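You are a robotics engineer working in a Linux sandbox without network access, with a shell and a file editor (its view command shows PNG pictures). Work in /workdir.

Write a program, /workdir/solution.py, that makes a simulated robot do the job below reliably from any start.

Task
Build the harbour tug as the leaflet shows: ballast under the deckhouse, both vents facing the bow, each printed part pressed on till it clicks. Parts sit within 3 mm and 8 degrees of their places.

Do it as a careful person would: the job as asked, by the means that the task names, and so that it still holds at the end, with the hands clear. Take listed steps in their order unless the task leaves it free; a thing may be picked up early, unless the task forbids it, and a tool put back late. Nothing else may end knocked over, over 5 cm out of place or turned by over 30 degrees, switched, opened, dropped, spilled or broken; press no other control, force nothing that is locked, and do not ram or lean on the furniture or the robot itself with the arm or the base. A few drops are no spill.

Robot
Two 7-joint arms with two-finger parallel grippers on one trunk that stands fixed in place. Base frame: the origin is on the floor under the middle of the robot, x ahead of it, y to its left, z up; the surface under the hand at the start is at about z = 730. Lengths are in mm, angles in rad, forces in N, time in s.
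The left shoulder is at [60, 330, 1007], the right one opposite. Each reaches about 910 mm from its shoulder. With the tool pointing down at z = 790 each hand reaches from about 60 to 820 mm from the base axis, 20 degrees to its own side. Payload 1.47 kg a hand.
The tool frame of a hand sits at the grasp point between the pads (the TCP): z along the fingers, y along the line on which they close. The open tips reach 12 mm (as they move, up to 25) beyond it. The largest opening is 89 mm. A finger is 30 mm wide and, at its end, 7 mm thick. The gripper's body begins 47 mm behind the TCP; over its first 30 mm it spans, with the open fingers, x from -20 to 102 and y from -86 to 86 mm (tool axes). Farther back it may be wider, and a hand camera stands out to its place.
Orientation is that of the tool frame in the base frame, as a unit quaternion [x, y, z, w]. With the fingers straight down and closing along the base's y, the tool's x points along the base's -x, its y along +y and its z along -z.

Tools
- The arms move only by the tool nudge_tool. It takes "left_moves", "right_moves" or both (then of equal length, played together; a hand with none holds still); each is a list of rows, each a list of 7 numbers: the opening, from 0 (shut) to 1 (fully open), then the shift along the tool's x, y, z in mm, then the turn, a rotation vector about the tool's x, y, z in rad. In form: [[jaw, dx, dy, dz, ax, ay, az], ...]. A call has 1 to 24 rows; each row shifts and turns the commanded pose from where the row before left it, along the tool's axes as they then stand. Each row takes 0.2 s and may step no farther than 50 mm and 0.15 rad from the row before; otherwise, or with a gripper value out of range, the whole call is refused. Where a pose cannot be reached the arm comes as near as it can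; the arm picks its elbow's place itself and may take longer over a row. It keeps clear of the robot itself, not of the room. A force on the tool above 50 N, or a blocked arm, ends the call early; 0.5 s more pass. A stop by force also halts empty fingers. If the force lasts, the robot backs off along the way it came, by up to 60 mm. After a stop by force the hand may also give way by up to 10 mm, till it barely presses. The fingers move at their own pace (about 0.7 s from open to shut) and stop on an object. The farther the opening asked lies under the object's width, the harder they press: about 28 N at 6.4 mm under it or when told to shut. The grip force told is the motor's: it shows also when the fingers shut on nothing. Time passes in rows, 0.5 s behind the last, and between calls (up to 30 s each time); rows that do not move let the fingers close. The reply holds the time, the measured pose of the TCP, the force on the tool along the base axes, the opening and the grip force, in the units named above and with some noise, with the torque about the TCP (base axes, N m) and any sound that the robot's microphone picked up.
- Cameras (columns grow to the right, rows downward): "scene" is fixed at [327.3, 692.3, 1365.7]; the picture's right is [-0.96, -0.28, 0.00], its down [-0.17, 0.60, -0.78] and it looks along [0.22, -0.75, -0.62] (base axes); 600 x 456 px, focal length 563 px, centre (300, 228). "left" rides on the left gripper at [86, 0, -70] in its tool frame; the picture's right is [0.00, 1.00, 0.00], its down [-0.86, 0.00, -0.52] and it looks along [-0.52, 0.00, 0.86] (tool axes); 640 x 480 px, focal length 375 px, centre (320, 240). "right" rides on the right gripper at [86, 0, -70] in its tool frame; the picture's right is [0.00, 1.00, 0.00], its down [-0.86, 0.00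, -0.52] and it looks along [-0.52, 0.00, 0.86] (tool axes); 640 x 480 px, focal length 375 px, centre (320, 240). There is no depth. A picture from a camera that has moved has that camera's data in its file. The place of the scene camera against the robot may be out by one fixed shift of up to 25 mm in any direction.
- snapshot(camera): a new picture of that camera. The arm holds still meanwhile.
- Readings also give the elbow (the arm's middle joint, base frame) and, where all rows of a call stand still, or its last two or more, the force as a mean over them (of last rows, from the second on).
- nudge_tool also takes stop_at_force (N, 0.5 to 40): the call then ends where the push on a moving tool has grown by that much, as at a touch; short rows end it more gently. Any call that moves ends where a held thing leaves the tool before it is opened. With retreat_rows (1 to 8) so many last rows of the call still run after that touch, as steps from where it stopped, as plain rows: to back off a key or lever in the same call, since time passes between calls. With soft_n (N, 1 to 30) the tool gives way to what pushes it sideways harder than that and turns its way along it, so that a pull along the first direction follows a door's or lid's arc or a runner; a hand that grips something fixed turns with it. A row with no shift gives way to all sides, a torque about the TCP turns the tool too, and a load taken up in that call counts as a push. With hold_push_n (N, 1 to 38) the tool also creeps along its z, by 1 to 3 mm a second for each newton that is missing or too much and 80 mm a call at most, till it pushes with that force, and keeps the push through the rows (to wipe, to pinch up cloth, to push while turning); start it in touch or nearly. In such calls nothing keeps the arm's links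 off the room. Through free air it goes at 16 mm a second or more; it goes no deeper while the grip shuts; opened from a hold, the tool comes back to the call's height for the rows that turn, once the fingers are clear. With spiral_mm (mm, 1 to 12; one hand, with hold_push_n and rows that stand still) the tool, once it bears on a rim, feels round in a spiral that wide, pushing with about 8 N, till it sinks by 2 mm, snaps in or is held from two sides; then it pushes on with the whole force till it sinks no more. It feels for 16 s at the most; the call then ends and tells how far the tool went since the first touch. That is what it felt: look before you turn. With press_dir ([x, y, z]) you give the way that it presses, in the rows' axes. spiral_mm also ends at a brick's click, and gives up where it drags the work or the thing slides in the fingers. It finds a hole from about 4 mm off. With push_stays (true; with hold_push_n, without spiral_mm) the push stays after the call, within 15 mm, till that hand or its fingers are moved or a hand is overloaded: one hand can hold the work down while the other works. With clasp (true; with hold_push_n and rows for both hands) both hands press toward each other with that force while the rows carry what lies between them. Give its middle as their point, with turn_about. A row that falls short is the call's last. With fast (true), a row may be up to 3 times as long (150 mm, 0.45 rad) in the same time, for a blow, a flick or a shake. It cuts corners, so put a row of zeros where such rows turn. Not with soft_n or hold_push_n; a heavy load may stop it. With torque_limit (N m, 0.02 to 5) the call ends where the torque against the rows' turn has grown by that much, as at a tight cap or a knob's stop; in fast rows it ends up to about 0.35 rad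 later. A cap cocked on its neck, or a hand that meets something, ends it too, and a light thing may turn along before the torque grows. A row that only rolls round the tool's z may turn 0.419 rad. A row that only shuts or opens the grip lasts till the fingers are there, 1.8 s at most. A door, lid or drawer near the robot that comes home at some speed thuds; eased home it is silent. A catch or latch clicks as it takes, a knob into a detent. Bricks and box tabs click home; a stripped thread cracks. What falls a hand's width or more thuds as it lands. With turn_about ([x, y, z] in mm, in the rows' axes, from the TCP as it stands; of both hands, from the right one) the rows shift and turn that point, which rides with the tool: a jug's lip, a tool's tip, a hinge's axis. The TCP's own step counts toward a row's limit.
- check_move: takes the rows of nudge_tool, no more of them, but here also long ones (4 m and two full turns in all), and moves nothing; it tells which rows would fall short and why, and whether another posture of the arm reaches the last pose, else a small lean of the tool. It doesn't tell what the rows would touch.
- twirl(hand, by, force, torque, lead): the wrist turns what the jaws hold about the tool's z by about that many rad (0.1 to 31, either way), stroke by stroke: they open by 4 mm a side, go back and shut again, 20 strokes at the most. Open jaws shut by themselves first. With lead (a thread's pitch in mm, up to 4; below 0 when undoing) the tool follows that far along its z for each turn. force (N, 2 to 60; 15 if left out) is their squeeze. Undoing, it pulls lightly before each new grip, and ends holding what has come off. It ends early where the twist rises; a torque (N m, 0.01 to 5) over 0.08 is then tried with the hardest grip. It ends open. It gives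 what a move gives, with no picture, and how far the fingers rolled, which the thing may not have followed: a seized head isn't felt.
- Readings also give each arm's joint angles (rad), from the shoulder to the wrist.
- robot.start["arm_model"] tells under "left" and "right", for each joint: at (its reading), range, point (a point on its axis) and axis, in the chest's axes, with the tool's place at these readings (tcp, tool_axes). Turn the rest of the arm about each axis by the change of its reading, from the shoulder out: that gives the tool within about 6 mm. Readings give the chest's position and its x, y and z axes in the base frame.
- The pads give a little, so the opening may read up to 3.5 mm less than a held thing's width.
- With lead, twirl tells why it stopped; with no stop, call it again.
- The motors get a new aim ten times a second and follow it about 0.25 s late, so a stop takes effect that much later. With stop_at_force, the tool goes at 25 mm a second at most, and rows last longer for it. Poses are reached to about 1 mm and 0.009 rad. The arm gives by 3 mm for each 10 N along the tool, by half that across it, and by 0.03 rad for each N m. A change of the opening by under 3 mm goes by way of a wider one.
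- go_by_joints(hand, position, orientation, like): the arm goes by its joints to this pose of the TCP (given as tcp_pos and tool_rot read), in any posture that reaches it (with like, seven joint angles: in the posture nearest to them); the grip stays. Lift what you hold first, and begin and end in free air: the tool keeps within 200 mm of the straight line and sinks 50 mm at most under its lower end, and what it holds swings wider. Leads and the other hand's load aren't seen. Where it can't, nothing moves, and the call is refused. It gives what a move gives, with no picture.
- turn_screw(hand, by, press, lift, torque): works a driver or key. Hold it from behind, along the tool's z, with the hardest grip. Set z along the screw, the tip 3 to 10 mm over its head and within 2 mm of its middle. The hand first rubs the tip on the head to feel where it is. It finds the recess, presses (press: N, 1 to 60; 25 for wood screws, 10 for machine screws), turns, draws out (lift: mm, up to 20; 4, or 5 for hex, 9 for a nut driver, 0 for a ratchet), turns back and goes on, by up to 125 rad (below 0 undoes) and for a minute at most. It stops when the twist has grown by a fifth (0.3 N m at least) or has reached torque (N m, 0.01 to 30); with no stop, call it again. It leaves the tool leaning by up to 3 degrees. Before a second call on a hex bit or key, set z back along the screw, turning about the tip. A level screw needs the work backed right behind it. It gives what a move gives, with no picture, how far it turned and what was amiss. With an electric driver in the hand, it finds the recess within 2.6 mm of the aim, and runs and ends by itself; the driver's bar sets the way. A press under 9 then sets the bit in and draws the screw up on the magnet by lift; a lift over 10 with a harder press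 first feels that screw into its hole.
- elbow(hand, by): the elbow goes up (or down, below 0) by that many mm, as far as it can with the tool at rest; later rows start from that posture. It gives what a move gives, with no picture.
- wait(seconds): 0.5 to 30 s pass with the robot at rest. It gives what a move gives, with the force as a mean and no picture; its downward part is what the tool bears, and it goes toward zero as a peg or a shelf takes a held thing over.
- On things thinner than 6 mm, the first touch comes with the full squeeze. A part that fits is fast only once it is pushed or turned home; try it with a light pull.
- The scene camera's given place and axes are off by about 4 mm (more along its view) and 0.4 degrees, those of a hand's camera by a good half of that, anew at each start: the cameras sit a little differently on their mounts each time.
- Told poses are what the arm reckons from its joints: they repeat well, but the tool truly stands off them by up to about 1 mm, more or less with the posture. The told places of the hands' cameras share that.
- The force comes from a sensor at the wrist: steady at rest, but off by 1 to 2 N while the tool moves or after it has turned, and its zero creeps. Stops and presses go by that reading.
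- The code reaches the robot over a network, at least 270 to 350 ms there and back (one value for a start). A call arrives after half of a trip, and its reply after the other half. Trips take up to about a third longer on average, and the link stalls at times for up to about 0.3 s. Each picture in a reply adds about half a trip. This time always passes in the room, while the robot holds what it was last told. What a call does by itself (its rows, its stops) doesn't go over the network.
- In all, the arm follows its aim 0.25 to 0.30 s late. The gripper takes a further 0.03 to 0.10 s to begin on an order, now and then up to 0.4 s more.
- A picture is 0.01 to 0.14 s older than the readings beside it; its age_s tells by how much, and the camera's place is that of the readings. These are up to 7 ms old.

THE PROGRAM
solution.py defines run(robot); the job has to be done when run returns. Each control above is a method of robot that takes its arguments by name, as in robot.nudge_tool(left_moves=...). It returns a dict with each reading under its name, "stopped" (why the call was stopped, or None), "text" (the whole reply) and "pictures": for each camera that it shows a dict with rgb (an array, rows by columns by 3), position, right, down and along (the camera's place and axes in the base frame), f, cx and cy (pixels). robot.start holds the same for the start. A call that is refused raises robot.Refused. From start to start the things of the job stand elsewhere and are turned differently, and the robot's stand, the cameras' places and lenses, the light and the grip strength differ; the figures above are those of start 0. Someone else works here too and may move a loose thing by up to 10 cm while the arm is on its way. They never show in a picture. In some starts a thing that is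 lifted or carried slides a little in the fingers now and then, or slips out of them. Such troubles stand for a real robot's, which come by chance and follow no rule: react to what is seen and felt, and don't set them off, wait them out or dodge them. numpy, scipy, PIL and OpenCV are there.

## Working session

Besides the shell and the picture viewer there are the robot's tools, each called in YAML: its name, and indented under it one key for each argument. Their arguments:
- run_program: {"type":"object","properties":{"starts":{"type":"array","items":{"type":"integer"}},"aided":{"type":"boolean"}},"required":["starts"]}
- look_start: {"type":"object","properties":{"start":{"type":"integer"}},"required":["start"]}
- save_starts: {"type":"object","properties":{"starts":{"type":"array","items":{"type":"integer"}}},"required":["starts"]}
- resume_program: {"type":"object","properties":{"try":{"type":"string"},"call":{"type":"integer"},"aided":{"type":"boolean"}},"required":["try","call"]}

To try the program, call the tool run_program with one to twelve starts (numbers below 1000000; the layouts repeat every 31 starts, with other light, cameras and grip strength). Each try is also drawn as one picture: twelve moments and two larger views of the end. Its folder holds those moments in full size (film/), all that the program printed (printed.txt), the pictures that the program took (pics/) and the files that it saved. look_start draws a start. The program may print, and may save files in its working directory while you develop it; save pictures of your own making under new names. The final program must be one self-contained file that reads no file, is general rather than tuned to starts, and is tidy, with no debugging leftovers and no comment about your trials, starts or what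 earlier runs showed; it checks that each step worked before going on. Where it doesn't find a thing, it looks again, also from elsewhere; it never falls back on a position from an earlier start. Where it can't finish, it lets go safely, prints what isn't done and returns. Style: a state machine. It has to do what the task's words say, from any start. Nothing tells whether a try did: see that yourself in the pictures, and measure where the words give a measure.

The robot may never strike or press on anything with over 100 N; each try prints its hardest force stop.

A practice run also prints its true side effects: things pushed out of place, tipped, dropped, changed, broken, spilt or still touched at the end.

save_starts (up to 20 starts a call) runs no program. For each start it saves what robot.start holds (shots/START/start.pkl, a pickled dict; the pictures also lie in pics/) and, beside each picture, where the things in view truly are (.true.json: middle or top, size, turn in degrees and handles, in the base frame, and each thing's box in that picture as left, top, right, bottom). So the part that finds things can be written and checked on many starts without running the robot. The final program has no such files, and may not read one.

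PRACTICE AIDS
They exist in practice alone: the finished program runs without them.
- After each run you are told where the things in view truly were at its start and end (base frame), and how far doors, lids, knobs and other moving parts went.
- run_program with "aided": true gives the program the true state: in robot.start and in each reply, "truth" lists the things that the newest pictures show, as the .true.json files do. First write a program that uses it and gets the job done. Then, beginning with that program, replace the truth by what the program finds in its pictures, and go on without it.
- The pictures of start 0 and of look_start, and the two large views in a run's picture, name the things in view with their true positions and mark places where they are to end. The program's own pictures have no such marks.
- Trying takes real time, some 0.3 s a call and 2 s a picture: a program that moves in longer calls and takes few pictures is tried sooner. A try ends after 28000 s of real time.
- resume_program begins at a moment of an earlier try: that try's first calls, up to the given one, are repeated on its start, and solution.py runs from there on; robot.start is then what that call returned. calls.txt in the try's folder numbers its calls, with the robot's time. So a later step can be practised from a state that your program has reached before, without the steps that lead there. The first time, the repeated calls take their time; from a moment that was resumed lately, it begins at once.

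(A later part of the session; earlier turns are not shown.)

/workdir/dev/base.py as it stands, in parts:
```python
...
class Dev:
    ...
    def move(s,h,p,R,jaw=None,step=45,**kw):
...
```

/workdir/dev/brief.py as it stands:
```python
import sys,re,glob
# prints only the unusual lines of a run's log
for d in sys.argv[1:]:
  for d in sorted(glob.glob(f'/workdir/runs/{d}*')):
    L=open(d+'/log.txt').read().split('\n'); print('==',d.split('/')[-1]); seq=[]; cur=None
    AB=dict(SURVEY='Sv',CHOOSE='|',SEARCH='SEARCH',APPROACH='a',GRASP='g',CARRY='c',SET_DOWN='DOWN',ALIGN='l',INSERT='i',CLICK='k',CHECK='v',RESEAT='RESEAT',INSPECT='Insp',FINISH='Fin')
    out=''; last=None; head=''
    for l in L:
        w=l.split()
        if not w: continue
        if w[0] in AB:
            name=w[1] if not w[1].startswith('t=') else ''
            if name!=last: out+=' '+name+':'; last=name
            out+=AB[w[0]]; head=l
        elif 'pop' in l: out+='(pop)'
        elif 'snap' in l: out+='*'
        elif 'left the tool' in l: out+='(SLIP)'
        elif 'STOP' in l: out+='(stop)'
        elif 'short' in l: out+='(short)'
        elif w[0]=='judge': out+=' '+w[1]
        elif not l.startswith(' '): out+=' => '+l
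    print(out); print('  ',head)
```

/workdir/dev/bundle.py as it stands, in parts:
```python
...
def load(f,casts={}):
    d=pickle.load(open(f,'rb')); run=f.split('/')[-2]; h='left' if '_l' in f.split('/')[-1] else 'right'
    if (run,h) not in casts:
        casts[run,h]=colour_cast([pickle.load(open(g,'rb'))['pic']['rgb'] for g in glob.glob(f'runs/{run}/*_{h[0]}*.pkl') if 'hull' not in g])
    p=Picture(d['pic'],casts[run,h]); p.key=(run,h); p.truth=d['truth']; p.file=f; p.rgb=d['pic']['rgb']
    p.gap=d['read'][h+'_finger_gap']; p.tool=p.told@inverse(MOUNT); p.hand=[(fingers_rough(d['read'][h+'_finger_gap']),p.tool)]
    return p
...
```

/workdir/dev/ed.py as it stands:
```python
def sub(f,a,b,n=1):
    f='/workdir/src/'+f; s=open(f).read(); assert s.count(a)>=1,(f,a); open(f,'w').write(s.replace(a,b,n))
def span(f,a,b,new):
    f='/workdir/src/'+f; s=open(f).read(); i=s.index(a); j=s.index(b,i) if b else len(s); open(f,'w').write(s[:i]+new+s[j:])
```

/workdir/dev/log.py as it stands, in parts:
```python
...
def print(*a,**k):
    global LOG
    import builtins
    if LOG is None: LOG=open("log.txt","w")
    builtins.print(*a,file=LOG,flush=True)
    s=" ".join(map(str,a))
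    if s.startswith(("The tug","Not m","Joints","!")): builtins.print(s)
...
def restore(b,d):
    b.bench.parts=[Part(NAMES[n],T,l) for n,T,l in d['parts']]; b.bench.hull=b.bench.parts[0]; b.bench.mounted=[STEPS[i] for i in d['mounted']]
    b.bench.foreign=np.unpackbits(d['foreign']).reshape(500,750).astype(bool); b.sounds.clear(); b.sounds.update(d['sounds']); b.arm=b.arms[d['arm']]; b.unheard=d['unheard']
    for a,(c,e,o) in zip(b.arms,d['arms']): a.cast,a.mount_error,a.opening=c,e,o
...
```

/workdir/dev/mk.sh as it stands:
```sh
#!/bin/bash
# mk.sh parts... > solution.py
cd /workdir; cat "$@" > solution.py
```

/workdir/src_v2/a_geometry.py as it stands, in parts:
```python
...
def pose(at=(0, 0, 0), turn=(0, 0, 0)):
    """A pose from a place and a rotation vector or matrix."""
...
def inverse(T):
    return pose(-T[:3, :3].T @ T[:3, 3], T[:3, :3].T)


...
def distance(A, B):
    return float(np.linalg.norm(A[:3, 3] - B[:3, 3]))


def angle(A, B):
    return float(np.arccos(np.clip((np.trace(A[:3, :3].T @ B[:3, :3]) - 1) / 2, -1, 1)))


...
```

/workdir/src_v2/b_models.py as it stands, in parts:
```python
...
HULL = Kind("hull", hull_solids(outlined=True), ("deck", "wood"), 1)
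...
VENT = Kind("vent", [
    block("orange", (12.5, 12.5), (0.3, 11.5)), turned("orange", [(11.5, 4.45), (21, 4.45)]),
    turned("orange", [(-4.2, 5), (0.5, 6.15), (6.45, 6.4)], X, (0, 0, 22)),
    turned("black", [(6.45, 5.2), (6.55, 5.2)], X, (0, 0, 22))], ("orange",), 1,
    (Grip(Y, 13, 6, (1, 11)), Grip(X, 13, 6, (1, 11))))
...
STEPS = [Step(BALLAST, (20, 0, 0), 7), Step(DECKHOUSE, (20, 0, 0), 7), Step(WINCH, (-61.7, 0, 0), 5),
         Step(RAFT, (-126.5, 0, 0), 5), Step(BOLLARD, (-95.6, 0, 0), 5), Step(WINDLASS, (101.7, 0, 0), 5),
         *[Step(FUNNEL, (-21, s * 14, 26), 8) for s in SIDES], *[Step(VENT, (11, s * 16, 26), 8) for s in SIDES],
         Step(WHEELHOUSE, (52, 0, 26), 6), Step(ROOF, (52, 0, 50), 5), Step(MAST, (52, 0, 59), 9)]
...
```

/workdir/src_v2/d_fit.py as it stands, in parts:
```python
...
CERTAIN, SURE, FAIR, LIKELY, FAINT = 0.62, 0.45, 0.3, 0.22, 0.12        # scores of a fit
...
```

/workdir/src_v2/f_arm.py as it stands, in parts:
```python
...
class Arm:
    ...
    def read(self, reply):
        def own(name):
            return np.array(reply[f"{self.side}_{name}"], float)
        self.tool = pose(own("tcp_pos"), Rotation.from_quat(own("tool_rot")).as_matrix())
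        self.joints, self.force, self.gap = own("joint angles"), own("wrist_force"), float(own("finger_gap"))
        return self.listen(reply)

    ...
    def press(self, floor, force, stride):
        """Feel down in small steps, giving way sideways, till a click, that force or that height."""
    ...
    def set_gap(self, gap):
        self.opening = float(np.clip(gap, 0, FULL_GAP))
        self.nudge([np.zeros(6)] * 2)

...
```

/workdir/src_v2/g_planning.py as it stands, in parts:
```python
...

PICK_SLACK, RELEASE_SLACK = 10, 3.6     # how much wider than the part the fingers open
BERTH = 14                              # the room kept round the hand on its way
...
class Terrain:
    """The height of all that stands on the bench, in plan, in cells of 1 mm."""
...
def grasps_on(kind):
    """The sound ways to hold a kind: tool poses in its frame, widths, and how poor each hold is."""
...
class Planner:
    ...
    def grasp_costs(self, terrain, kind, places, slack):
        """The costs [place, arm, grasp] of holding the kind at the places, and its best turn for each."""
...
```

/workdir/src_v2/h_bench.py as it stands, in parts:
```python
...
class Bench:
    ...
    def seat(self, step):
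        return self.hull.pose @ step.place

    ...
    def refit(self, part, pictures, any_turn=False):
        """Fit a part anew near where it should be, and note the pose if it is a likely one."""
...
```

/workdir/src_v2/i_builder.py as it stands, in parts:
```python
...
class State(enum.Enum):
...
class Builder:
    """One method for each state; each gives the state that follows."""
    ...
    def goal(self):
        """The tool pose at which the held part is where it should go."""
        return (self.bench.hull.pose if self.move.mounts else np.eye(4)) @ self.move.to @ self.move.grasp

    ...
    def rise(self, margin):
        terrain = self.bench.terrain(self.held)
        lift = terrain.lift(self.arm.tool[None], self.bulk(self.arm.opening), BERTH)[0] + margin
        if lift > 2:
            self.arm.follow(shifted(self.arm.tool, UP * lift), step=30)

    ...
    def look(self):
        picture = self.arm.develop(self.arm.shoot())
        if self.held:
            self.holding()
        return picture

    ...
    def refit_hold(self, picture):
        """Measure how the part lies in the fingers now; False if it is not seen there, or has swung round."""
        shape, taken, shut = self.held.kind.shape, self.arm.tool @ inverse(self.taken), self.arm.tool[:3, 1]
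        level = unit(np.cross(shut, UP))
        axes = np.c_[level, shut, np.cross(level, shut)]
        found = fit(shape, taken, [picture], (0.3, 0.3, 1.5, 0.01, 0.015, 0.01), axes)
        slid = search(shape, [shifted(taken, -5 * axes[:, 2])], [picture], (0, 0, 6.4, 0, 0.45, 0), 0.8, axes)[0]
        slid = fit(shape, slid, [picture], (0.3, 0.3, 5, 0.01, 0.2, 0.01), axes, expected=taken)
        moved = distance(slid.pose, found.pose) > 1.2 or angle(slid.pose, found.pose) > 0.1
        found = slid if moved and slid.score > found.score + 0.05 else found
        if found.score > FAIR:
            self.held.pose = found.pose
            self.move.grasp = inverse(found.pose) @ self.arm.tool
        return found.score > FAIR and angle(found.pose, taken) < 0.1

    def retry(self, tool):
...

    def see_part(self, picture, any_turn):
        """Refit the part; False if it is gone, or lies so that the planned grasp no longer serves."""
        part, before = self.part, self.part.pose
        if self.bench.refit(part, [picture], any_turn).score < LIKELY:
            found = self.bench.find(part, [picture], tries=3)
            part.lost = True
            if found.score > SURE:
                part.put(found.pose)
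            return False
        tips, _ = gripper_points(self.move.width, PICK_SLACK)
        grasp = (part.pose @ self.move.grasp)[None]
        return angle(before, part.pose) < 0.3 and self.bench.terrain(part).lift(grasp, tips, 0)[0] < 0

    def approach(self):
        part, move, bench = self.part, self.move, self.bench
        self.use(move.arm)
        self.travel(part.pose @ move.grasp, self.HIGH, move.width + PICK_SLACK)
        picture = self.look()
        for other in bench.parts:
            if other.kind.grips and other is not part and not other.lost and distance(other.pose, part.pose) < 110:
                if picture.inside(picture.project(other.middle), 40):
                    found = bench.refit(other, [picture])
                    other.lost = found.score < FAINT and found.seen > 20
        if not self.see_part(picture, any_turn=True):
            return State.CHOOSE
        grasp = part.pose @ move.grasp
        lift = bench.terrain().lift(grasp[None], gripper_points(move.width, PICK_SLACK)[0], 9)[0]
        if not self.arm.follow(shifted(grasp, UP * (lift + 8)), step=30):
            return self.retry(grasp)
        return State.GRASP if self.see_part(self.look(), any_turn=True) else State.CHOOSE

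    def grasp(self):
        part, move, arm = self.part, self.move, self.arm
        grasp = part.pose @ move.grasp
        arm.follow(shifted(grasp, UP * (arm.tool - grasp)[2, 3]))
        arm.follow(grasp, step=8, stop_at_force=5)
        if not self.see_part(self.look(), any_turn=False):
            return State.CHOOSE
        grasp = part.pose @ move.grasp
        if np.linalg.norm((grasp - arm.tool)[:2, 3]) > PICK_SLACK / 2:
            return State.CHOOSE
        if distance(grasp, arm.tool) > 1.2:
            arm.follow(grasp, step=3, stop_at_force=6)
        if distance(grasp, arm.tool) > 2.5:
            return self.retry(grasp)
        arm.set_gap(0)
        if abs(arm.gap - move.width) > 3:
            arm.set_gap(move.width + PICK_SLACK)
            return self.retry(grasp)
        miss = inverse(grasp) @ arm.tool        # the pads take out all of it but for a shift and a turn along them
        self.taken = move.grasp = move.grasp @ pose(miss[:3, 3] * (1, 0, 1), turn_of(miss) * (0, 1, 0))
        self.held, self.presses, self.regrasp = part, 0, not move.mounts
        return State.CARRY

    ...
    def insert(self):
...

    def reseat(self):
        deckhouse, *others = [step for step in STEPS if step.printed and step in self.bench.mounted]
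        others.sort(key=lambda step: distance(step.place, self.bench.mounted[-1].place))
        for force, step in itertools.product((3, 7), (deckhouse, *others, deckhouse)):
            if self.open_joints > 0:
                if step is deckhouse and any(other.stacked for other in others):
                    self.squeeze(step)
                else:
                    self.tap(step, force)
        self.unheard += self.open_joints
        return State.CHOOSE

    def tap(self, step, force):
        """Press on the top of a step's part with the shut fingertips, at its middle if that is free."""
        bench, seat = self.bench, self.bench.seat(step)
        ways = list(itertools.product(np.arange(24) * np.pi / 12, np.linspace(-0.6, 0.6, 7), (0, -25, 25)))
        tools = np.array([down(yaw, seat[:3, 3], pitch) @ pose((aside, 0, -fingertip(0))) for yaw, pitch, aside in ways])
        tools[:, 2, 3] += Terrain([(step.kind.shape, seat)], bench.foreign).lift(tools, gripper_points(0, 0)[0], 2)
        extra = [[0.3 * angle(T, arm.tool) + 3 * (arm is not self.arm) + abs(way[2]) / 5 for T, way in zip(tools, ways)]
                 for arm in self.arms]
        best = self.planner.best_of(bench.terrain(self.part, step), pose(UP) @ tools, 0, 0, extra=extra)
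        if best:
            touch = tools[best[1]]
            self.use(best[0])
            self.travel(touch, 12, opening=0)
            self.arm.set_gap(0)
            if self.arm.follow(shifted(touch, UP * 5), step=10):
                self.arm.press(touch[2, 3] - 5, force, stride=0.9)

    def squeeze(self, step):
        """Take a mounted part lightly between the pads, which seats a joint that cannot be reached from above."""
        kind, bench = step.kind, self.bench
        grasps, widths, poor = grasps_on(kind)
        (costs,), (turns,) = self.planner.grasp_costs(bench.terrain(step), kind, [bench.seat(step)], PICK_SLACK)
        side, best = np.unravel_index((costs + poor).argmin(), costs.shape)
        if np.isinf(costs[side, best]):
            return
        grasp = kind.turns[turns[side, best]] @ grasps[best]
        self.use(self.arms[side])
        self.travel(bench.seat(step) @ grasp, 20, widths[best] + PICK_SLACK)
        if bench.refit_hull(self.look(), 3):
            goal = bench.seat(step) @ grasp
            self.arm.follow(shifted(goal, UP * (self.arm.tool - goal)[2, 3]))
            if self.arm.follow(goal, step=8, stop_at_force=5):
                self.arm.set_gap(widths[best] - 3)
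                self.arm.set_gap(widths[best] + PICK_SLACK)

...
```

```bash
cd /workdir; python - <<'EOF'
import sys; sys.path.insert(0,'dev')
from ed import *
B='i_builder.py'
sub(B,'''        moved = distance(slid.pose, found.pose) > 1.2 or angle(slid.pose, found.pose) > 0.1
        found = slid if moved and slid.score > found.score + 0.05 else found
        if found.score > FAIR:
            self.held.pose = found.pose
            self.move.grasp = inverse(found.pose) @ self.arm.tool
        return found.score > FAIR and angle(found.pose, taken) < 0.1
''','''        found = slid if slid.score > found.score + 0.05 else found
        if found.score > LIKELY:
            self.held.pose = found.pose
            self.move.grasp = inverse(found.pose) @ self.arm.tool
        return found.score > FAINT and angle(self.held.pose, taken) < 0.1
''')
sub(B,'''    def see_part(self, picture, any_turn):''','''    def see_part(self, picture, between_fingers=False):''')
sub(B,'''        if self.bench.refit(part, [picture], any_turn).score < LIKELY:''','''        if self.bench.refit(part, [picture], not between_fingers).score < (FAINT if between_fingers else LIKELY):''')
sub(B,'self.see_part(picture, any_turn=True)','self.see_part(picture)')
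sub(B,'self.see_part(self.look(), any_turn=True)','self.see_part(self.look())')
sub(B,'self.see_part(self.look(), any_turn=False)','self.see_part(self.look(), between_fingers=True)')
span(B,'    def reseat(','    def tap(','''    def reseat(self):
        last = self.bench.mounted[-1]
        deckhouse, *others = [step for step in STEPS if step.printed and step in self.bench.mounted]
        others.sort(key=lambda step: distance(step.place, last.place))
        for force, step in itertools.product((2.5, 6), [deckhouse] * last.stacked + others + [deckhouse]):
            if self.open_joints > 0:
                if step is deckhouse:
                    self.bear_down(step)
                else:
                    self.tap(step, force)
        self.unheard += self.open_joints
        return State.CHOOSE

''')
sub(B,'''        extra = [[0.3 * angle(T, arm.tool) + 3 * (arm is not self.arm) + abs(way[2]) / 5 for T, way in zip(tools, ways)]
                 for arm in self.arms]
''','''        poor = np.abs(ways)[:, 2] / 5 + 2 * np.abs(tools[:, :3, 0] @ seat[:3, 0]) * (not step.stacked)
        extra = [poor + 3 * (arm is not self.arm) + [0.3 * angle(T, arm.tool) for T in tools] for arm in self.arms]
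''')
sub(B,'self.arm.press(touch[2, 3] - 5, force, stride=0.9)','self.arm.press(touch[2, 3] - 5, force, stride=0.7)')
sub(B,'''    def squeeze(self, step):
        """Take a mounted part lightly between the pads, which seats a joint that cannot be reached from above."""''','''    def bear_down(self, step):
        """Take a mounted part by its sides and press it down, as its top is not free."""''')
sub(B,'''                self.arm.set_gap(widths[best] - 3)
''','''                joints = self.open_joints
                self.arm.set_gap(widths[best] - 4)
                if self.open_joints >= joints:
                    self.arm.press(goal[2, 3] - 4, force=8, stride=0.8)
''')
sub('g_planning.py','PICK_SLACK, RELEASE_SLACK = 10, 3.6     #','PICK_SLACK, RELEASE_SLACK = 10, 5       #')
EOF
cat > dev/x7.py <<'EOF'

def run(robot):
    b=Builder(robot); restore(b,pickle.load(open('/workdir/runs/021_start8/state_0449.pkl','rb')))
    a=b.arm=b.arms[1]; b.part=[p for p in b.bench.parts if p.kind is VENT][0]; b.part.pose=b.bench.seat(STEPS[9])
    a.set_gap(19); print('! released',dict(b.sounds))
    b.bench.parts.remove(b.part); b.bench.mounted.append(STEPS[9])
    b.tap(STEPS[8],2.5); print('! vent1',dict(b.sounds))
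    b.tap(STEPS[9],7); print('! vent2',dict(b.sounds))
    b.bear_down(STEPS[1]); print('! deckhouse',dict(b.sounds)); b.rise(50)
EOF
dev/mk.sh src/[a-i]_*.py dev/log.py dev/x7.py
```

```text
(no output)
```

resume_program:
  try: "021_start8"
  call: 474

```text
start 8: the program ran to its end; ended at 905 s after 40 calls; force stops 0; side effects: none; picture: runs/029_start8/film.png
truly, at the start (base frame, mm): tug hull middle [451.0, 145.0, 757.0], turned -4.0 degrees; ballast block middle [648.0, 414.0, 739.0], turned 4.0 degrees; deckhouse middle [357.0, 292.0, 747.0], turned -34.0 degrees; towing winch middle [631.0, 267.0, 744.0], turned -114.0 degrees; towing bollard middle [732.0, 333.0, 743.0], turned 178.0 degrees; life raft middle [706.0, 50.0, 742.0], turned 41.0 degrees; anchor windlass middle [674.0, 164.0, 741.0], turned 55.0 degrees; tug funnel middle [499.0, 13.0, 750.0], turned 171.0 degrees; tug funnel middle [637.0, -62.0, 750.0], turned 102.0 degrees; cowl vent middle [660.0, 84.0, 744.0], turned 105.0 degrees; cowl vent middle [725.0, -184.0, 744.0], turned -7.0 degrees; wheelhouse middle [574.0, -96.0, 744.0], turned 43.0 degrees; wheelhouse roof middle [439.0, -316.0, 739.0], turned -161.0 degrees; lamp mast middle [544.0, 39.0, 757.0], turned -25.0 degrees
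truly, at the end (base frame, mm): tug hull middle [451.0, 144.0, 757.0], turned -4.0 degrees; deckhouse middle [471.0, 143.0, 789.0], turned -4.0 degrees; towing winch middle [389.0, 149.0, 787.0], turned -4.0 degrees; towing bollard middle [355.0, 152.0, 785.0], turned 175.0 degrees; life raft middle [324.0, 154.0, 784.0], turned 176.0 degrees; anchor windlass middle [552.0, 137.0, 784.0], turned 176.0 degrees; tug funnel middle [429.0, 132.0, 818.0], turned -84.0 degrees; tug funnel middle [431.0, 160.0, 818.0], turned -169.0 degrees; cowl vent middle [460.0, 128.0, 812.0], turned -4.0 degrees; cowl vent middle [463.0, 159.0, 812.0], turned -4.0 degrees; wheelhouse middle [574.0, -96.0, 744.0], turned 43.0 degrees; wheelhouse roof middle [439.0, -316.0, 739.0], turned -161.0 degrees; lamp mast middle [544.0, 39.0, 757.0], turned -25.0 degrees; harbour tug leaflet middle [906.0, 48.0, 863.0], turned -89.0 degrees
! released {'snap': 8, 'pop': 1}
! vent1 {'snap': 9, 'pop': 1}
! vent2 {'snap': 10, 'pop': 1}
! deckhouse {'snap': 10, 'pop': 1}
```

```bash
cd /workdir; OMP_NUM_THREADS=1 python - <<'EOF'
exec(open('/workdir/dev/lib.py').read())
class R: start=pickle.load(open(sorted(glob.glob('/workdir/shots/*/start.pkl'))[0],'rb'))
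arms=[Arm(R,h,collections.Counter()) for h in('left','right')]
F=np.zeros((500,750),bool); H=pose((480,60,730)); pl=Planner(arms)
for n in range(len(STEPS)):
    st=STEPS[n]
    ter=Terrain([(HULL.shape,H),*[(s.kind.shape,H@s.place) for s in STEPS[:n]]],F)
    g,w,poor=grasps_on(st.kind); out=[]
    for slack in (5,10,14,18):
        (c,),_=pl.grasp_costs(ter,st.kind,[H@st.place],slack); t=c.min(0)+poor; i=t.argmin()
        out.append(f"{slack}: n={np.isfinite(t).sum()} {t[i]:.1f} w{w[i]:.0f} {g[i][:3,3].round().astype(int).tolist()} {np.degrees(np.arccos(-g[i][2,2].clip(-1,1))):.0f}°")
    print(st.kind.name,' | '.join(out))
EOF
```

```text
ballast 5: n=152 1.1 w24 [0, 0, 34] 0° | 10: n=152 1.1 w24 [0, 0, 34] 0° | 14: n=152 1.1 w24 [0, 0, 34] 0° | 18: n=152 1.1 w24 [0, 0, 34] 0°
deckhouse 5: n=583 0.5 w52 [0, 0, 26] 0° | 10: n=583 0.5 w52 [0, 0, 26] 0° | 14: n=575 0.5 w52 [0, 0, 26] 0° | 18: n=528 0.6 w52 [0, 0, 29] 0°
winch 5: n=301 0.7 w30 [0, 0, 36] 0° | 10: n=301 0.7 w30 [0, 0, 36] 0° | 14: n=301 0.7 w30 [0, 0, 36] 0° | 18: n=301 0.7 w30 [0, 0, 36] 0°
raft 5: n=396 1.0 w16 [0, 0, 34] 0° | 10: n=371 1.0 w16 [0, 0, 34] 0° | 14: n=374 1.0 w16 [0, 0, 34] 0° | 18: n=379 1.0 w16 [0, 0, 34] 0°
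bollard 5: n=54 1.4 w34 [0, 0, 27] 0° | 10: n=54 1.4 w34 [0, 0, 27] 0° | 14: n=54 1.4 w34 [0, 0, 27] 0° | 18: n=54 1.4 w34 [0, 0, 27] 0°
windlass 5: n=147 1.1 w20 [4, 0, 35] 0° | 10: n=121 1.1 w20 [-4, 0, 35] 0° | 14: n=117 1.2 w20 [4, 0, 36] 0° | 18: n=113 1.2 w20 [4, 0, 36] 0°
funnel 5: n=317 0.5 w17 [0, 0, 36] 0° | 10: n=317 0.5 w17 [0, 0, 36] 0° | 14: n=317 0.5 w17 [0, 0, 36] 0° | 18: n=317 0.5 w17 [0, 0, 36] 0°
funnel 5: n=317 0.5 w17 [0, 0, 36] 0° | 10: n=317 0.5 w17 [0, 0, 36] 0° | 14: n=317 0.5 w17 [0, 0, 36] 0° | 18: n=317 0.5 w17 [0, 0, 36] 0°
vent 5: n=146 1.9 w13 [0, 0, 27] 0° | 10: n=138 1.9 w13 [0, 0, 27] 0° | 14: n=134 1.9 w13 [0, 0, 27] 0° | 18: n=122 1.9 w13 [0, 0, 27] 0°
vent 5: n=146 2.3 w13 [0, 0, 27] 0° | 10: n=18 4.3 w13 [0, -19, 24] 24° | 14: n=14 4.5 w13 [0, -19, 24] 24° | 18: n=2 6.7 w13 [0, -28, 18] 48°
wheelhouse 5: n=249 0.5 w40 [0, 0, 27] 0° | 10: n=255 0.5 w40 [0, 0, 27] 0° | 14: n=263 0.5 w40 [0, 0, 27] 0° | 18: n=191 0.5 w40 [0, 0, 27] 0°
roof 5: n=602 0.9 w46 [0, 0, 23] 0° | 10: n=441 0.9 w46 [0, 0, 23] 0° | 14: n=412 0.9 w46 [0, 0, 23] 0° | 18: n=431 0.9 w46 [0, 0, 23] 0°
mast 5: n=154 1.1 w15 [0, 0, 27] 0° | 10: n=154 1.1 w15 [0, 0, 27] 0° | 14: n=154 1.1 w15 [0, 0, 27] 0° | 18: n=154 1.1 w15 [0, 0, 27] 0°
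```

```bash
cd /workdir; sed -i 's/RELEASE_SLACK = 10, 5 /RELEASE_SLACK = 10, 4 /' src/g_planning.py; grep -n "RELEASE_SLACK =" src/g_planning.py; dev/mk.sh src/[a-i]_*.py dev/log.py
```

```text
5:PICK_SLACK, RELEASE_SLACK = 10, 4       # how much wider than the part the fingers open
```

run_program:
  starts: [180,158,184,167,182,160]

```text
start 180: the program ran to its end; ended at 2874 s after 626 calls; force stops 0; side effects: none; picture: runs/030_start180/film.png
truly, at the start (base frame, mm): tug hull middle [448.0, 107.0, 757.0], turned 132.0 degrees; ballast block middle [436.0, 332.0, 739.0], turned -45.0 degrees; deckhouse middle [600.0, 384.0, 747.0], turned -171.0 degrees; towing winch middle [729.0, 292.0, 744.0], turned -109.0 degrees; life raft middle [638.0, 52.0, 742.0], turned 37.0 degrees; anchor windlass middle [736.0, 110.0, 741.0], turned -141.0 degrees; tug funnel middle [622.0, -97.0, 750.0], turned -31.0 degrees; tug funnel middle [334.0, -150.0, 750.0], turned -133.0 degrees; cowl vent middle [719.0, 34.0, 744.0], turned 39.0 degrees; cowl vent middle [886.0, -111.0, 744.0], turned -24.0 degrees; wheelhouse middle [445.0, -94.0, 744.0], turned -87.0 degrees; wheelhouse roof middle [701.0, 215.0, 739.0], turned -144.0 degrees; lamp mast middle [615.0, -160.0, 757.0], turned -72.0 degrees; corner post middle [536.0, -369.0, 766.0], turned 82.0 degrees
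truly, at the end (base frame, mm): tug hull middle [448.0, 107.0, 757.0], turned 132.0 degrees; deckhouse middle [434.0, 122.0, 789.0], turned 131.0 degrees; towing winch middle [489.0, 61.0, 787.0], turned -49.0 degrees; anchor windlass middle [380.0, 183.0, 784.0], turned 131.0 degrees; tug funnel middle [451.0, 82.0, 818.0], turned -170.0 degrees; tug funnel middle [472.0, 100.0, 818.0], turned 83.0 degrees; cowl vent middle [428.0, 104.0, 812.0], turned 132.0 degrees; cowl vent middle [886.0, -111.0, 744.0], turned -24.0 degrees; wheelhouse middle [445.0, -94.0, 744.0], turned -87.0 degrees; wheelhouse roof middle [701.0, 215.0, 739.0], turned -144.0 degrees; lamp mast middle [615.0, -160.0, 757.0], turned -72.0 degrees; corner post middle [530.0, -431.0, 766.0], turned -96.0 degrees
Not mounted: vent, wheelhouse, roof, mast

start 158: the program ran to its end; ended at 593 s after 158 calls; force stops 0; side effects: none; picture: runs/030_start158/film.png
truly, at the start (base frame, mm): tug hull middle [650.0, -133.0, 757.0], turned -83.0 degrees; ballast block middle [502.0, 68.0, 739.0], turned 72.0 degrees; deckhouse middle [454.0, -106.0, 747.0], turned -148.0 degrees; towing winch middle [721.0, 123.0, 744.0], turned 58.0 degrees; towing bollard middle [569.0, 121.0, 743.0], turned -88.0 degrees; life raft middle [779.0, -156.0, 742.0], turned 84.0 degrees; anchor windlass middle [442.0, -249.0, 741.0], turned 165.0 degrees; tug funnel middle [519.0, -189.0, 750.0], turned -164.0 degrees; tug funnel middle [506.0, -270.0, 750.0], turned 176.0 degrees; cowl vent middle [721.0, 205.0, 744.0], turned 127.0 degrees; cowl vent middle [775.0, -97.0, 744.0], turned 176.0 degrees; wheelhouse middle [381.0, -242.0, 744.0], turned 174.0 degrees; wheelhouse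 roof middle [699.0, -382.0, 739.0], turned -108.0 degrees; lamp mast middle [784.0, -51.0, 757.0], turned 171.0 degrees
truly, at the end (base frame, mm): tug hull middle [682.0, -133.0, 757.0], turned -83.0 degrees; ballast block middle [685.0, -153.0, 781.0], turned 97.0 degrees; deckhouse middle [535.0, -142.0, 751.0], turned -113.0 degrees; towing winch middle [721.0, 123.0, 744.0], turned 58.0 degrees; towing bollard middle [569.0, 121.0, 743.0], turned -88.0 degrees; life raft middle [779.0, -156.0, 742.0], turned 84.0 degrees; anchor windlass middle [442.0, -249.0, 741.0], turned 165.0 degrees; tug funnel middle [484.0, -182.0, 739.0], turned -116.0 degrees; tug funnel middle [506.0, -270.0, 750.0], turned 176.0 degrees; cowl vent middle [721.0, 205.0, 744.0], turned 127.0 degrees; cowl vent middle [775.0, -97.0, 744.0], turned 176.0 degrees; wheelhouse middle [381.0, -242.0, 744.0], turned 174.0 degrees; wheelhouse roof middle [699.0, -382.0, 739.0], turned -108.0 degrees; lamp mast middle [784.0, -51.0, 757.0], turned 171.0 degrees
Not mounted: deckhouse, winch, raft, bollard, windlass, funnel, funnel, vent, vent, wheelhouse, roof, mast

start 184: the program ran to its end; ended at 656 s after 339 calls; force stops 0; side effects: none; picture: runs/030_start184/film.png
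truly, at the start (base frame, mm): tug hull middle [613.0, -77.0, 757.0], turned 99.0 degrees; ballast block middle [505.0, 156.0, 739.0], turned -157.0 degrees; deckhouse middle [447.0, 364.0, 747.0], turned -53.0 degrees; towing winch middle [697.0, 176.0, 744.0], turned -147.0 degrees; towing bollard middle [646.0, 294.0, 743.0], turned -76.0 degrees; life raft middle [696.0, 418.0, 742.0], turned -67.0 degrees; anchor windlass middle [725.0, -177.0, 741.0], turned 177.0 degrees; tug funnel middle [707.0, -308.0, 750.0], turned -32.0 degrees; tug funnel middle [739.0, 28.0, 750.0], turned -138.0 degrees; cowl vent middle [559.0, 211.0, 744.0], turned 49.0 degrees; cowl vent middle [791.0, 231.0, 744.0], turned -5.0 degrees; wheelhouse middle [420.0, -4.0, 744.0], turned -69.0 degrees; wheelhouse roof middle [744.0, -248.0, 739.0], turned 54.0 degrees; lamp mast middle [639.0, -280.0, 757.0], turned 36.0 degrees; corner post middle [536.0, -469.0, 766.0], turned 82.0 degrees
truly, at the end (base frame, mm): tug hull middle [613.0, -77.0, 757.0], turned 99.0 degrees; deckhouse middle [610.0, -58.0, 789.0], turned 99.0 degrees; towing winch middle [622.0, -139.0, 787.0], turned 98.0 degrees; towing bollard middle [628.0, -172.0, 785.0], turned 99.0 degrees; life raft middle [632.0, -203.0, 784.0], turned 98.0 degrees; anchor windlass middle [598.0, 24.0, 784.0], turned -82.0 degrees; tug funnel middle [603.0, -100.0, 818.0], turned 38.0 degrees; tug funnel middle [459.0, -111.0, 750.0], turned -154.0 degrees; cowl vent middle [559.0, 211.0, 744.0], turned 49.0 degrees; cowl vent middle [791.0, 231.0, 744.0], turned -5.0 degrees; wheelhouse middle [420.0, -4.0, 744.0], turned -69.0 degrees; wheelhouse roof middle [744.0, -248.0, 739.0], turned 54.0 degrees; lamp mast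 middle [639.0, -280.0, 757.0], turned 36.0 degrees; corner post middle [530.0, -655.0, 766.0], turned -82.0 degrees; corner post middle [536.0, -593.0, 766.0], turned 10.0 degrees; corner post middle [530.0, -531.0, 766.0], turned -96.0 degrees
Not mounted: funnel, vent, vent, wheelhouse, roof, mast

start 167: the program ran to its end; ended at 683 s after 349 calls; force stops 0; side effects: none; picture: runs/030_start167/film.png
truly, at the start (base frame, mm): tug hull middle [637.0, 84.0, 757.0], turned -99.0 degrees; ballast block middle [745.0, 484.0, 739.0], turned -171.0 degrees; deckhouse middle [494.0, 333.0, 747.0], turned 16.0 degrees; towing winch middle [655.0, 365.0, 744.0], turned 108.0 degrees; towing bollard middle [764.0, 156.0, 743.0], turned 112.0 degrees; life raft middle [424.0, 47.0, 742.0], turned -149.0 degrees; anchor windlass middle [423.0, -52.0, 741.0], turned -26.0 degrees; tug funnel middle [556.0, -223.0, 750.0], turned 155.0 degrees; tug funnel middle [627.0, -342.0, 750.0], turned 72.0 degrees; cowl vent middle [744.0, -270.0, 744.0], turned 170.0 degrees; cowl vent middle [499.0, -130.0, 744.0], turned 172.0 degrees; wheelhouse middle [602.0, -134.0, 744.0], turned -50.0 degrees; wheelhouse roof middle [364.0, -149.0, 739.0], turned -75.0 degrees; lamp mast middle [518.0, -45.0, 757.0], turned -116.0 degrees; corner post middle [536.0, -419.0, 766.0], turned 82.0 degrees; corner post middle [530.0, -481.0, 766.0], turned -96.0 degrees
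truly, at the end (base frame, mm): tug hull middle [635.0, 84.0, 757.0], turned -99.0 degrees; deckhouse middle [632.0, 64.0, 789.0], turned -99.0 degrees; towing winch middle [645.0, 145.0, 787.0], turned -98.0 degrees; towing bollard middle [650.0, 179.0, 785.0], turned -99.0 degrees; life raft middle [655.0, 209.0, 784.0], turned -98.0 degrees; anchor windlass middle [620.0, -17.0, 784.0], turned 81.0 degrees; tug funnel middle [556.0, -223.0, 750.0], turned 155.0 degrees; tug funnel middle [778.0, 41.0, 739.0], turned -173.0 degrees; cowl vent middle [744.0, -270.0, 744.0], turned 170.0 degrees; cowl vent middle [499.0, -130.0, 744.0], turned 172.0 degrees; wheelhouse middle [602.0, -134.0, 744.0], turned -50.0 degrees; wheelhouse roof middle [364.0, -149.0, 739.0], turned -75.0 degrees; lamp mast middle [518.0, -45.0, 757.0], turned -116.0 degrees; corner post middle [530.0, -605.0, 766.0], turned -82.0 degrees; corner post middle [536.0, -543.0, 766.0], turned 10.0 degrees; corner post middle [530.0, -481.0, 766.0], turned -96.0 degrees
Not mounted: funnel, funnel, vent, vent, wheelhouse, roof, mast

start 182: the program ran to its end; ended at 1324 s after 256 calls; force stops 0; side effects: none; picture: runs/030_start182/film.png
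truly, at the start (base frame, mm): tug hull middle [509.0, 57.0, 757.0], turned 174.0 degrees; ballast block middle [816.0, 453.0, 739.0], turned 23.0 degrees; deckhouse middle [486.0, 285.0, 747.0], turned -111.0 degrees; towing winch middle [655.0, 237.0, 744.0], turned -132.0 degrees; towing bollard middle [571.0, 410.0, 743.0], turned -82.0 degrees; life raft middle [742.0, 256.0, 742.0], turned -153.0 degrees; anchor windlass middle [728.0, -138.0, 741.0], turned -14.0 degrees; tug funnel middle [750.0, -241.0, 750.0], turned 93.0 degrees; tug funnel middle [568.0, -54.0, 750.0], turned 42.0 degrees; cowl vent middle [773.0, -176.0, 744.0], turned 26.0 degrees; cowl vent middle [790.0, -73.0, 744.0], turned -34.0 degrees; wheelhouse middle [586.0, -251.0, 744.0], turned -123.0 degrees; wheelhouse roof middle [509.0, -184.0, 739.0], turned 138.0 degrees; lamp mast middle [529.0, -123.0, 757.0], turned -140.0 degrees; corner post middle [536.0, -419.0, 766.0], turned 82.0 degrees; corner post middle [530.0, -481.0, 766.0], turned -96.0 degrees
truly, at the end (base frame, mm): tug hull middle [509.0, 57.0, 757.0], turned 174.0 degrees; ballast block middle [816.0, 453.0, 739.0], turned 23.0 degrees; deckhouse middle [486.0, 285.0, 747.0], turned -111.0 degrees; towing winch middle [655.0, 237.0, 744.0], turned -132.0 degrees; towing bollard middle [571.0, 410.0, 743.0], turned -82.0 degrees; life raft middle [742.0, 256.0, 742.0], turned -153.0 degrees; anchor windlass middle [728.0, -138.0, 741.0], turned -14.0 degrees; tug funnel middle [750.0, -241.0, 750.0], turned 93.0 degrees; tug funnel middle [568.0, -54.0, 750.0], turned 42.0 degrees; cowl vent middle [773.0, -176.0, 744.0], turned 26.0 degrees; cowl vent middle [790.0, -73.0, 744.0], turned -34.0 degrees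; wheelhouse middle [586.0, -251.0, 744.0], turned -123.0 degrees; wheelhouse roof middle [509.0, -184.0, 739.0], turned 138.0 degrees; lamp mast middle [529.0, -123.0, 757.0], turned -140.0 degrees; corner post middle [536.0, -419.0, 766.0], turned 82.0 degrees
Not mounted: ballast, deckhouse, winch, raft, bollard, windlass, funnel, funnel, vent, vent, wheelhouse, roof, mast

start 160: the program ran to its end; ended at 712 s after 304 calls; force stops 0; side effects: none; picture: runs/030_start160/film.png
truly, at the start (base frame, mm): tug hull middle [686.0, 132.0, 757.0], turned -89.0 degrees; ballast block middle [573.0, 293.0, 739.0], turned 166.0 degrees; deckhouse middle [850.0, 450.0, 747.0], turned -43.0 degrees; towing winch middle [797.0, 138.0, 744.0], turned -131.0 degrees; towing bollard middle [677.0, 420.0, 743.0], turned -30.0 degrees; life raft middle [673.0, 507.0, 742.0], turned 170.0 degrees; anchor windlass middle [555.0, 48.0, 741.0], turned 124.0 degrees; tug funnel middle [586.0, 249.0, 750.0], turned -167.0 degrees; tug funnel middle [610.0, -117.0, 750.0], turned -94.0 degrees; cowl vent middle [707.0, -141.0, 744.0], turned -82.0 degrees; cowl vent middle [499.0, 29.0, 744.0], turned -15.0 degrees; wheelhouse middle [524.0, 141.0, 744.0], turned -91.0 degrees; wheelhouse roof middle [550.0, -89.0, 739.0], turned 133.0 degrees; lamp mast middle [791.0, -126.0, 757.0], turned 120.0 degrees; corner post middle [586.0, -369.0, 766.0], turned 82.0 degrees; corner post middle [580.0, -431.0, 766.0], turned -96.0 degrees
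truly, at the end (base frame, mm): tug hull middle [686.0, 132.0, 757.0], turned -89.0 degrees; deckhouse middle [687.0, 112.0, 789.0], turned -88.0 degrees; towing winch middle [685.0, 194.0, 787.0], turned 92.0 degrees; towing bollard middle [684.0, 228.0, 785.0], turned 91.0 degrees; life raft middle [683.0, 259.0, 784.0], turned 92.0 degrees; anchor windlass middle [400.0, 0.0, 741.0], turned 0.0 degrees; tug funnel middle [586.0, 249.0, 750.0], turned -167.0 degrees; tug funnel middle [610.0, -117.0, 750.0], turned -94.0 degrees; cowl vent middle [707.0, -141.0, 744.0], turned -82.0 degrees; cowl vent middle [499.0, 29.0, 744.0], turned -15.0 degrees; wheelhouse middle [524.0, 141.0, 744.0], turned -91.0 degrees; wheelhouse roof middle [550.0, -89.0, 739.0], turned 133.0 degrees; lamp mast middle [791.0, -126.0, 757.0], turned 120.0 degrees; corner post middle [580.0, -555.0, 766.0], turned -82.0 degrees
Not mounted: windlass, funnel, funnel, vent, vent, wheelhouse, roof, mast
```

```bash
cd /workdir; python dev/brief.py 030
```

```text
== 030_start158
 ballast:Sv|agcliv|SEARCH|kv deckhouse:|agc|SEARCH|a|SEARCH|a|SEARCH||SEARCH|a|Fin => Not mounted: deckhouse, winch, raft, bollard, windlass, funnel, funnel, vent, vent, wheelhouse, roof, mast
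   FINISH deckhouse t=581 call=156 pic=50 cpu=851 {}
== 030_start160
 ballast:Sv|SEARCH|agcliv deckhouse:|a|a|agcli*v winch:|a(short)(short)|a(short)(short)(short)|a(short)gcDOWN|agcli*v raft:|agcli*v bollard:|agcl|cDOWN|agcli*v windlass:|agc(short)|c(short)|cl(short)(short)|c(short)|c(short)|c(short)|c(short)|c(short)|c(short)|c(short)|c(short)|c(short)|c(short)|c(short)|c(short)|c(short)|Fin(stop)(short) => Not mounted: windlass, funnel, funnel, vent, vent, wheelhouse, roof, mast
   FINISH windlass t=692 call=297 pic=75 cpu=229 {'snap': 4}
== 030_start167
 ballast:Sv|agcli(stop)v deckhouse:|agcli|cDOWN|agcli*v winch:|agcli*v raft:|agcli*v bollard:|agcDOWN|agcli*v windlass:|agcl|cDOWN|agcl|cDOWN|agcli*v funnel:|a(short)(short)|a(short)(short)|a(short)(short)|a(short)(short)|agc(short)|c(short)|c(short)|c(short)|c(short)|c(short)|c(short)|c(short)|c(short)|c(short)|c(short)|c(short)|Fin(short)(stop)(short)(short) => Not mounted: funnel, funnel, vent, vent, wheelhouse, roof, mast
   FINISH funnel t=666 call=343 pic=73 cpu=116 {'snap': 5}
== 030_start180
 ballast:Sv|agcliv deckhouse:|ag|ag|ag|ag|agcli*(stop)v winch:|agcli*v raft:|agcli*v bollard:|agcli*v windlass:|agcli*v funnel:|agcli*(stop)v|agclik*v vent:|agclik*v||SEARCH||SEARCH|SEARCH|SEARCH|Fin => Not mounted: vent, wheelhouse, roof, mast
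   FINISH vent t=2859 call=625 pic=177 cpu=6646 {'snap': 8}
== 030_start182
 ballast:Sv||SEARCH|SEARCH|SEARCH||SEARCH(short)|Fin => Not mounted: ballast, deckhouse, winch, raft, bollard, windlass, funnel, funnel, vent, vent, wheelhouse, roof, mast
   FINISH ballast t=1318 call=255 pic=89 cpu=960 {}
== 030_start184
 ballast:Sv|agcliv|SEARCH|a|SEARCH|kv deckhouse:|agcli*v winch:|agcli*v raft:|agcl|cDOWN|agcli*v bollard:|agcli*v windlass:|agcli*v funnel:|agclik*v|agc(short)|c(short)|c(short)|c(short)|c(short)|c(short)|c(short)|c(short)|c(short)|c(short)|c(short)|c(short)|c(short)|c(short)|c(short)|c(short)|Fin(stop)(short) => Not mounted: funnel, vent, vent, wheelhouse, roof, mast
   FINISH funnel t=638 call=333 pic=69 cpu=140 {'snap': 6}
```

```bash
cd /workdir; echo == 184; grep -n -m1 -B8 -A14 "short" runs/030_start184/log.txt | cut -c1-180; echo == 167;  grep -n -m1 -B4 -A42 "short" runs/030_start167/log.txt | cut -c1-180
```

```text
== 184
207-APPROACH funnel t=584 call=300 pic=66 cpu=133 {'snap': 6}
208-      move left 17 mounts cost 1.5 at [738.9  27.2 766. ] tilt 12 grasp [ 0.3 -0.6 36. ] [ 0.1 -0.2 -1. ]
209-      refit funnel [ 0.9 -0.3  0.   0.   0.   0. ] 0.44/117
210-      refit funnel [0.1 0.  0.  0.  0.  0. ] 0.66/180
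211-GRASP funnel t=603 call=308 pic=68 cpu=134 {'snap': 6}
212-      refit funnel [ 0.1 -0.2  0.   0.   0.  -0. ] 0.52/210
213-CARRY funnel t=609 call=312 pic=69 cpu=134 {'snap': 6}
214-      move left 17 mounts cost 1.5 at [740.2  26.8 765.8] tilt 12 grasp [ 0.4 -1.  35.8] [ 0.1 -0.2 -1. ]
215:       short [ 76.6 -83.8 109.9 -17.3  -3.6  80.4] [3.06, -1.52, -1.58, 0.95, -1.54, 1.41, 0.2]
216-CHOOSE funnel t=612 call=314 pic=69 cpu=134 {'snap': 6}
217-CARRY funnel t=612 call=314 pic=69 cpu=134 {'snap': 6}
218-      move left 17 mounts cost 0.0 at [716.2   0.8 804.6] tilt 11 grasp [ 0.4 -1.  35.8] [ 0.1 -0.2 -1. ]
219-       short [ 98.9 -39.3 106.8 -24.2  -3.7 116.1] [3.06, -1.5, -1.58, 0.97, -1.54, 1.42, 0.24]
220-CHOOSE funnel t=615 call=316 pic=69 cpu=134 {'snap': 6}
221-CARRY funnel t=615 call=316 pic=69 cpu=135 {'snap': 6}
222-      move left 17 mounts cost 0.0 at [713.4  -1.1 812.4] tilt 10 grasp [ 0.4 -1.  35.8] [ 0.1 -0.2 -1. ]
223-       short [ 72.3 -79.9  97.3 -15.9  -3.8  73.4] [3.05, -1.52, -1.54, 0.99, -1.58, 1.45, 0.3]
224-CHOOSE funnel t=616 call=317 pic=69 cpu=135 {'snap': 6}
225-CARRY funnel t=616 call=317 pic=69 cpu=135 {'snap': 6}
226-      move left 17 mounts cost 0.0 at [710.   -4.1 816. ] tilt 10 grasp [ 0.4 -1.  35.8] [ 0.1 -0.2 -1. ]
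227-       short [ 94.6 -38.9  97.  -22.9  -3.7 109.5] [3.05, -1.51, -1.54, 1.0, -1.58, 1.46, 0.33]
228-CHOOSE funnel t=619 call=319 pic=69 cpu=135 {'snap': 6}
229-CARRY funnel t=619 call=319 pic=69 cpu=135 {'snap': 6}
== 167
221-      refit windlass [ 0.4  0.6 -0.3  2.1 -1.3 -1.6] 0.50/153
222-CHOOSE funnel t=578 call=300 pic=66 cpu=101 {'snap': 5}
223-APPROACH funnel t=578 call=300 pic=66 cpu=103 {'snap': 5}
224-      move left 17 mounts cost 1.4 at [ 555.2 -220.2  765.2] tilt 12 grasp [-1.2  3.  35.2] [ 0.1 -0.2 -1. ]
225:       short [-91.4 -13.9  -1.9   1.9  -1.4 -17.5] [3.06, -1.39, -1.59, 1.41, -1.42, 1.39, 0.22]
226-      refit wheelhouse [-1.7  1.4  0.   0.   0.  -3.8] 0.47/226
227-      refit vent [-0.1  0.3  0.   0.   0.  -9.3] 0.53/50
228-      refit funnel [-0.6 -0.2  0.   0.   0.   0. ] 0.38/110
229-       short [-78.  -15.5 -62.5   1.9  -1.4 -17.2] [3.06, -1.39, -1.59, 1.4, -1.41, 1.39, 0.22]
230-CHOOSE funnel t=602 call=307 pic=67 cpu=104 {'snap': 5}
231-APPROACH funnel t=602 call=307 pic=67 cpu=105 {'snap': 5}
232-      move left 17 mounts cost 1.4 at [ 553.5 -220.9  765.2] tilt 12 grasp [-2.3  2.3 35.2] [ 0.1 -0.1 -1. ]
233-       short [-78.2 -49.7   0.7  -6.   -1.7  21.2] [3.06, -1.39, -1.59, 1.4, -1.41, 1.39, 0.22]
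234-      refit wheelhouse [ 2.1 -0.6  0.   0.   0.   3.4] 0.52/232
235-      refit vent [-0.1 -0.5  0.   0.   0.   2.9] 0.55/48
236-      refit funnel [-0.   0.5  0.   0.   0.   0. ] 0.34/104
237-       short [-65.3 -48.9 -58.7  -5.7  -1.2  20.5] [3.06, -1.39, -1.6, 1.41, -1.42, 1.38, 0.23]
238-CHOOSE funnel t=607 call=310 pic=68 cpu=106 {'snap': 5}
239-APPROACH funnel t=607 call=310 pic=68 cpu=107 {'snap': 5}
240-      move left 17 mounts cost 1.4 at [ 552.7 -221.4  765.2] tilt 12 grasp [-3.   1.2 35.2] [ 0.2 -0.1 -1. ]
241-       short [-53.4 -76.5   6.1 -13.4  -1.7  58.4] [3.06, -1.39, -1.6, 1.41, -1.42, 1.38, 0.24]
242-      refit wheelhouse [-0.5  0.1  0.   0.   0.  -0. ] 0.54/230
243-      refit vent [-0.1  0.3  0.   0.   0.   1.3] 0.55/48
244-      refit funnel [ 0.2 -0.4  0.   0.   0.  -0. ] 0.34/106
245-       short [-41.  -76.8 -54.4 -13.4  -1.7  58.4] [3.06, -1.39, -1.6, 1.41, -1.42, 1.38, 0.24]
246-CHOOSE funnel t=612 call=313 pic=69 cpu=107 {'snap': 5}
247-APPROACH funnel t=612 call=313 pic=69 cpu=109 {'snap': 5}
248-      move left 17 mounts cost 1.4 at [ 552.5 -223.   765.2] tilt 12 grasp [-3.2  0.  35.2] [ 0.2 -0.  -1. ]
249-       short [-20.1 -91.1  12.9 -21.3  -1.7  96. ] [3.06, -1.41, -1.57, 1.41, -1.45, 1.4, 0.25]
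250-      refit wheelhouse [ 0.2 -0.1  0.   0.   0.  -0.1] 0.53/225
251-      refit vent [ 0.3 -0.1  0.   0.   0.  -3.7] 0.58/48
252-      refit funnel [-0.1  0.1  0.   0.   0.   0. ] 0.35/107
253-       short [ -7.3 -91.1 -47.3 -21.   -1.6  95.2] [3.06, -1.41, -1.57, 1.41, -1.45, 1.4, 0.26]
254-CHOOSE funnel t=616 call=316 pic=70 cpu=109 {'snap': 5}
255-APPROACH funnel t=616 call=316 pic=70 cpu=110 {'snap': 5}
256-      move right 17 mounts cost 1.4 at [ 628.  -339.4  765.2] tilt 12 grasp [ 0.   3.2 35.2] [-0.  -0.2 -1. ]
257-      refit funnel [-0.5 -0.3  0.   0.   0.  -0. ] 0.42/116
258-      refit funnel [-0.2 -0.1  0.   0.   0.  -0. ] 0.59/178
259-GRASP funnel t=634 call=323 pic=72 cpu=111 {'snap': 5}
260-      refit funnel [ 0.   0.4  0.   0.   0.  -0. ] 0.50/208
261-CARRY funnel t=641 call=327 pic=73 cpu=111 {'snap': 5}
262-      move right 17 mounts cost 1.4 at [ 627.3 -339.5  765.8] tilt 12 grasp [ 0.   3.1 35.8] [-0.  -0.2 -1. ]
263-       short [-46.5 121.7  24.1 -20.2  -6.2 107.4] [3.06, -1.44, -1.57, 1.04, -1.61, 1.62, 1.42]
264-CHOOSE funnel t=646 call=329 pic=73 cpu=111 {'snap': 5}
265-CARRY funnel t=646 call=329 pic=73 cpu=111 {'snap': 5}
266-      move right 17 mounts cost 0.0 at [688.4 -21.4 830.8] tilt 9 grasp [ 0.   3.1 35.8] [-0.  -0.2 -1. ]
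267-       short [  4.3 130.1  26.8 -13.   -6.6  68.1] [3.06, -1.43, -1.57, 1.03, -1.6, 1.62, 1.41]
```

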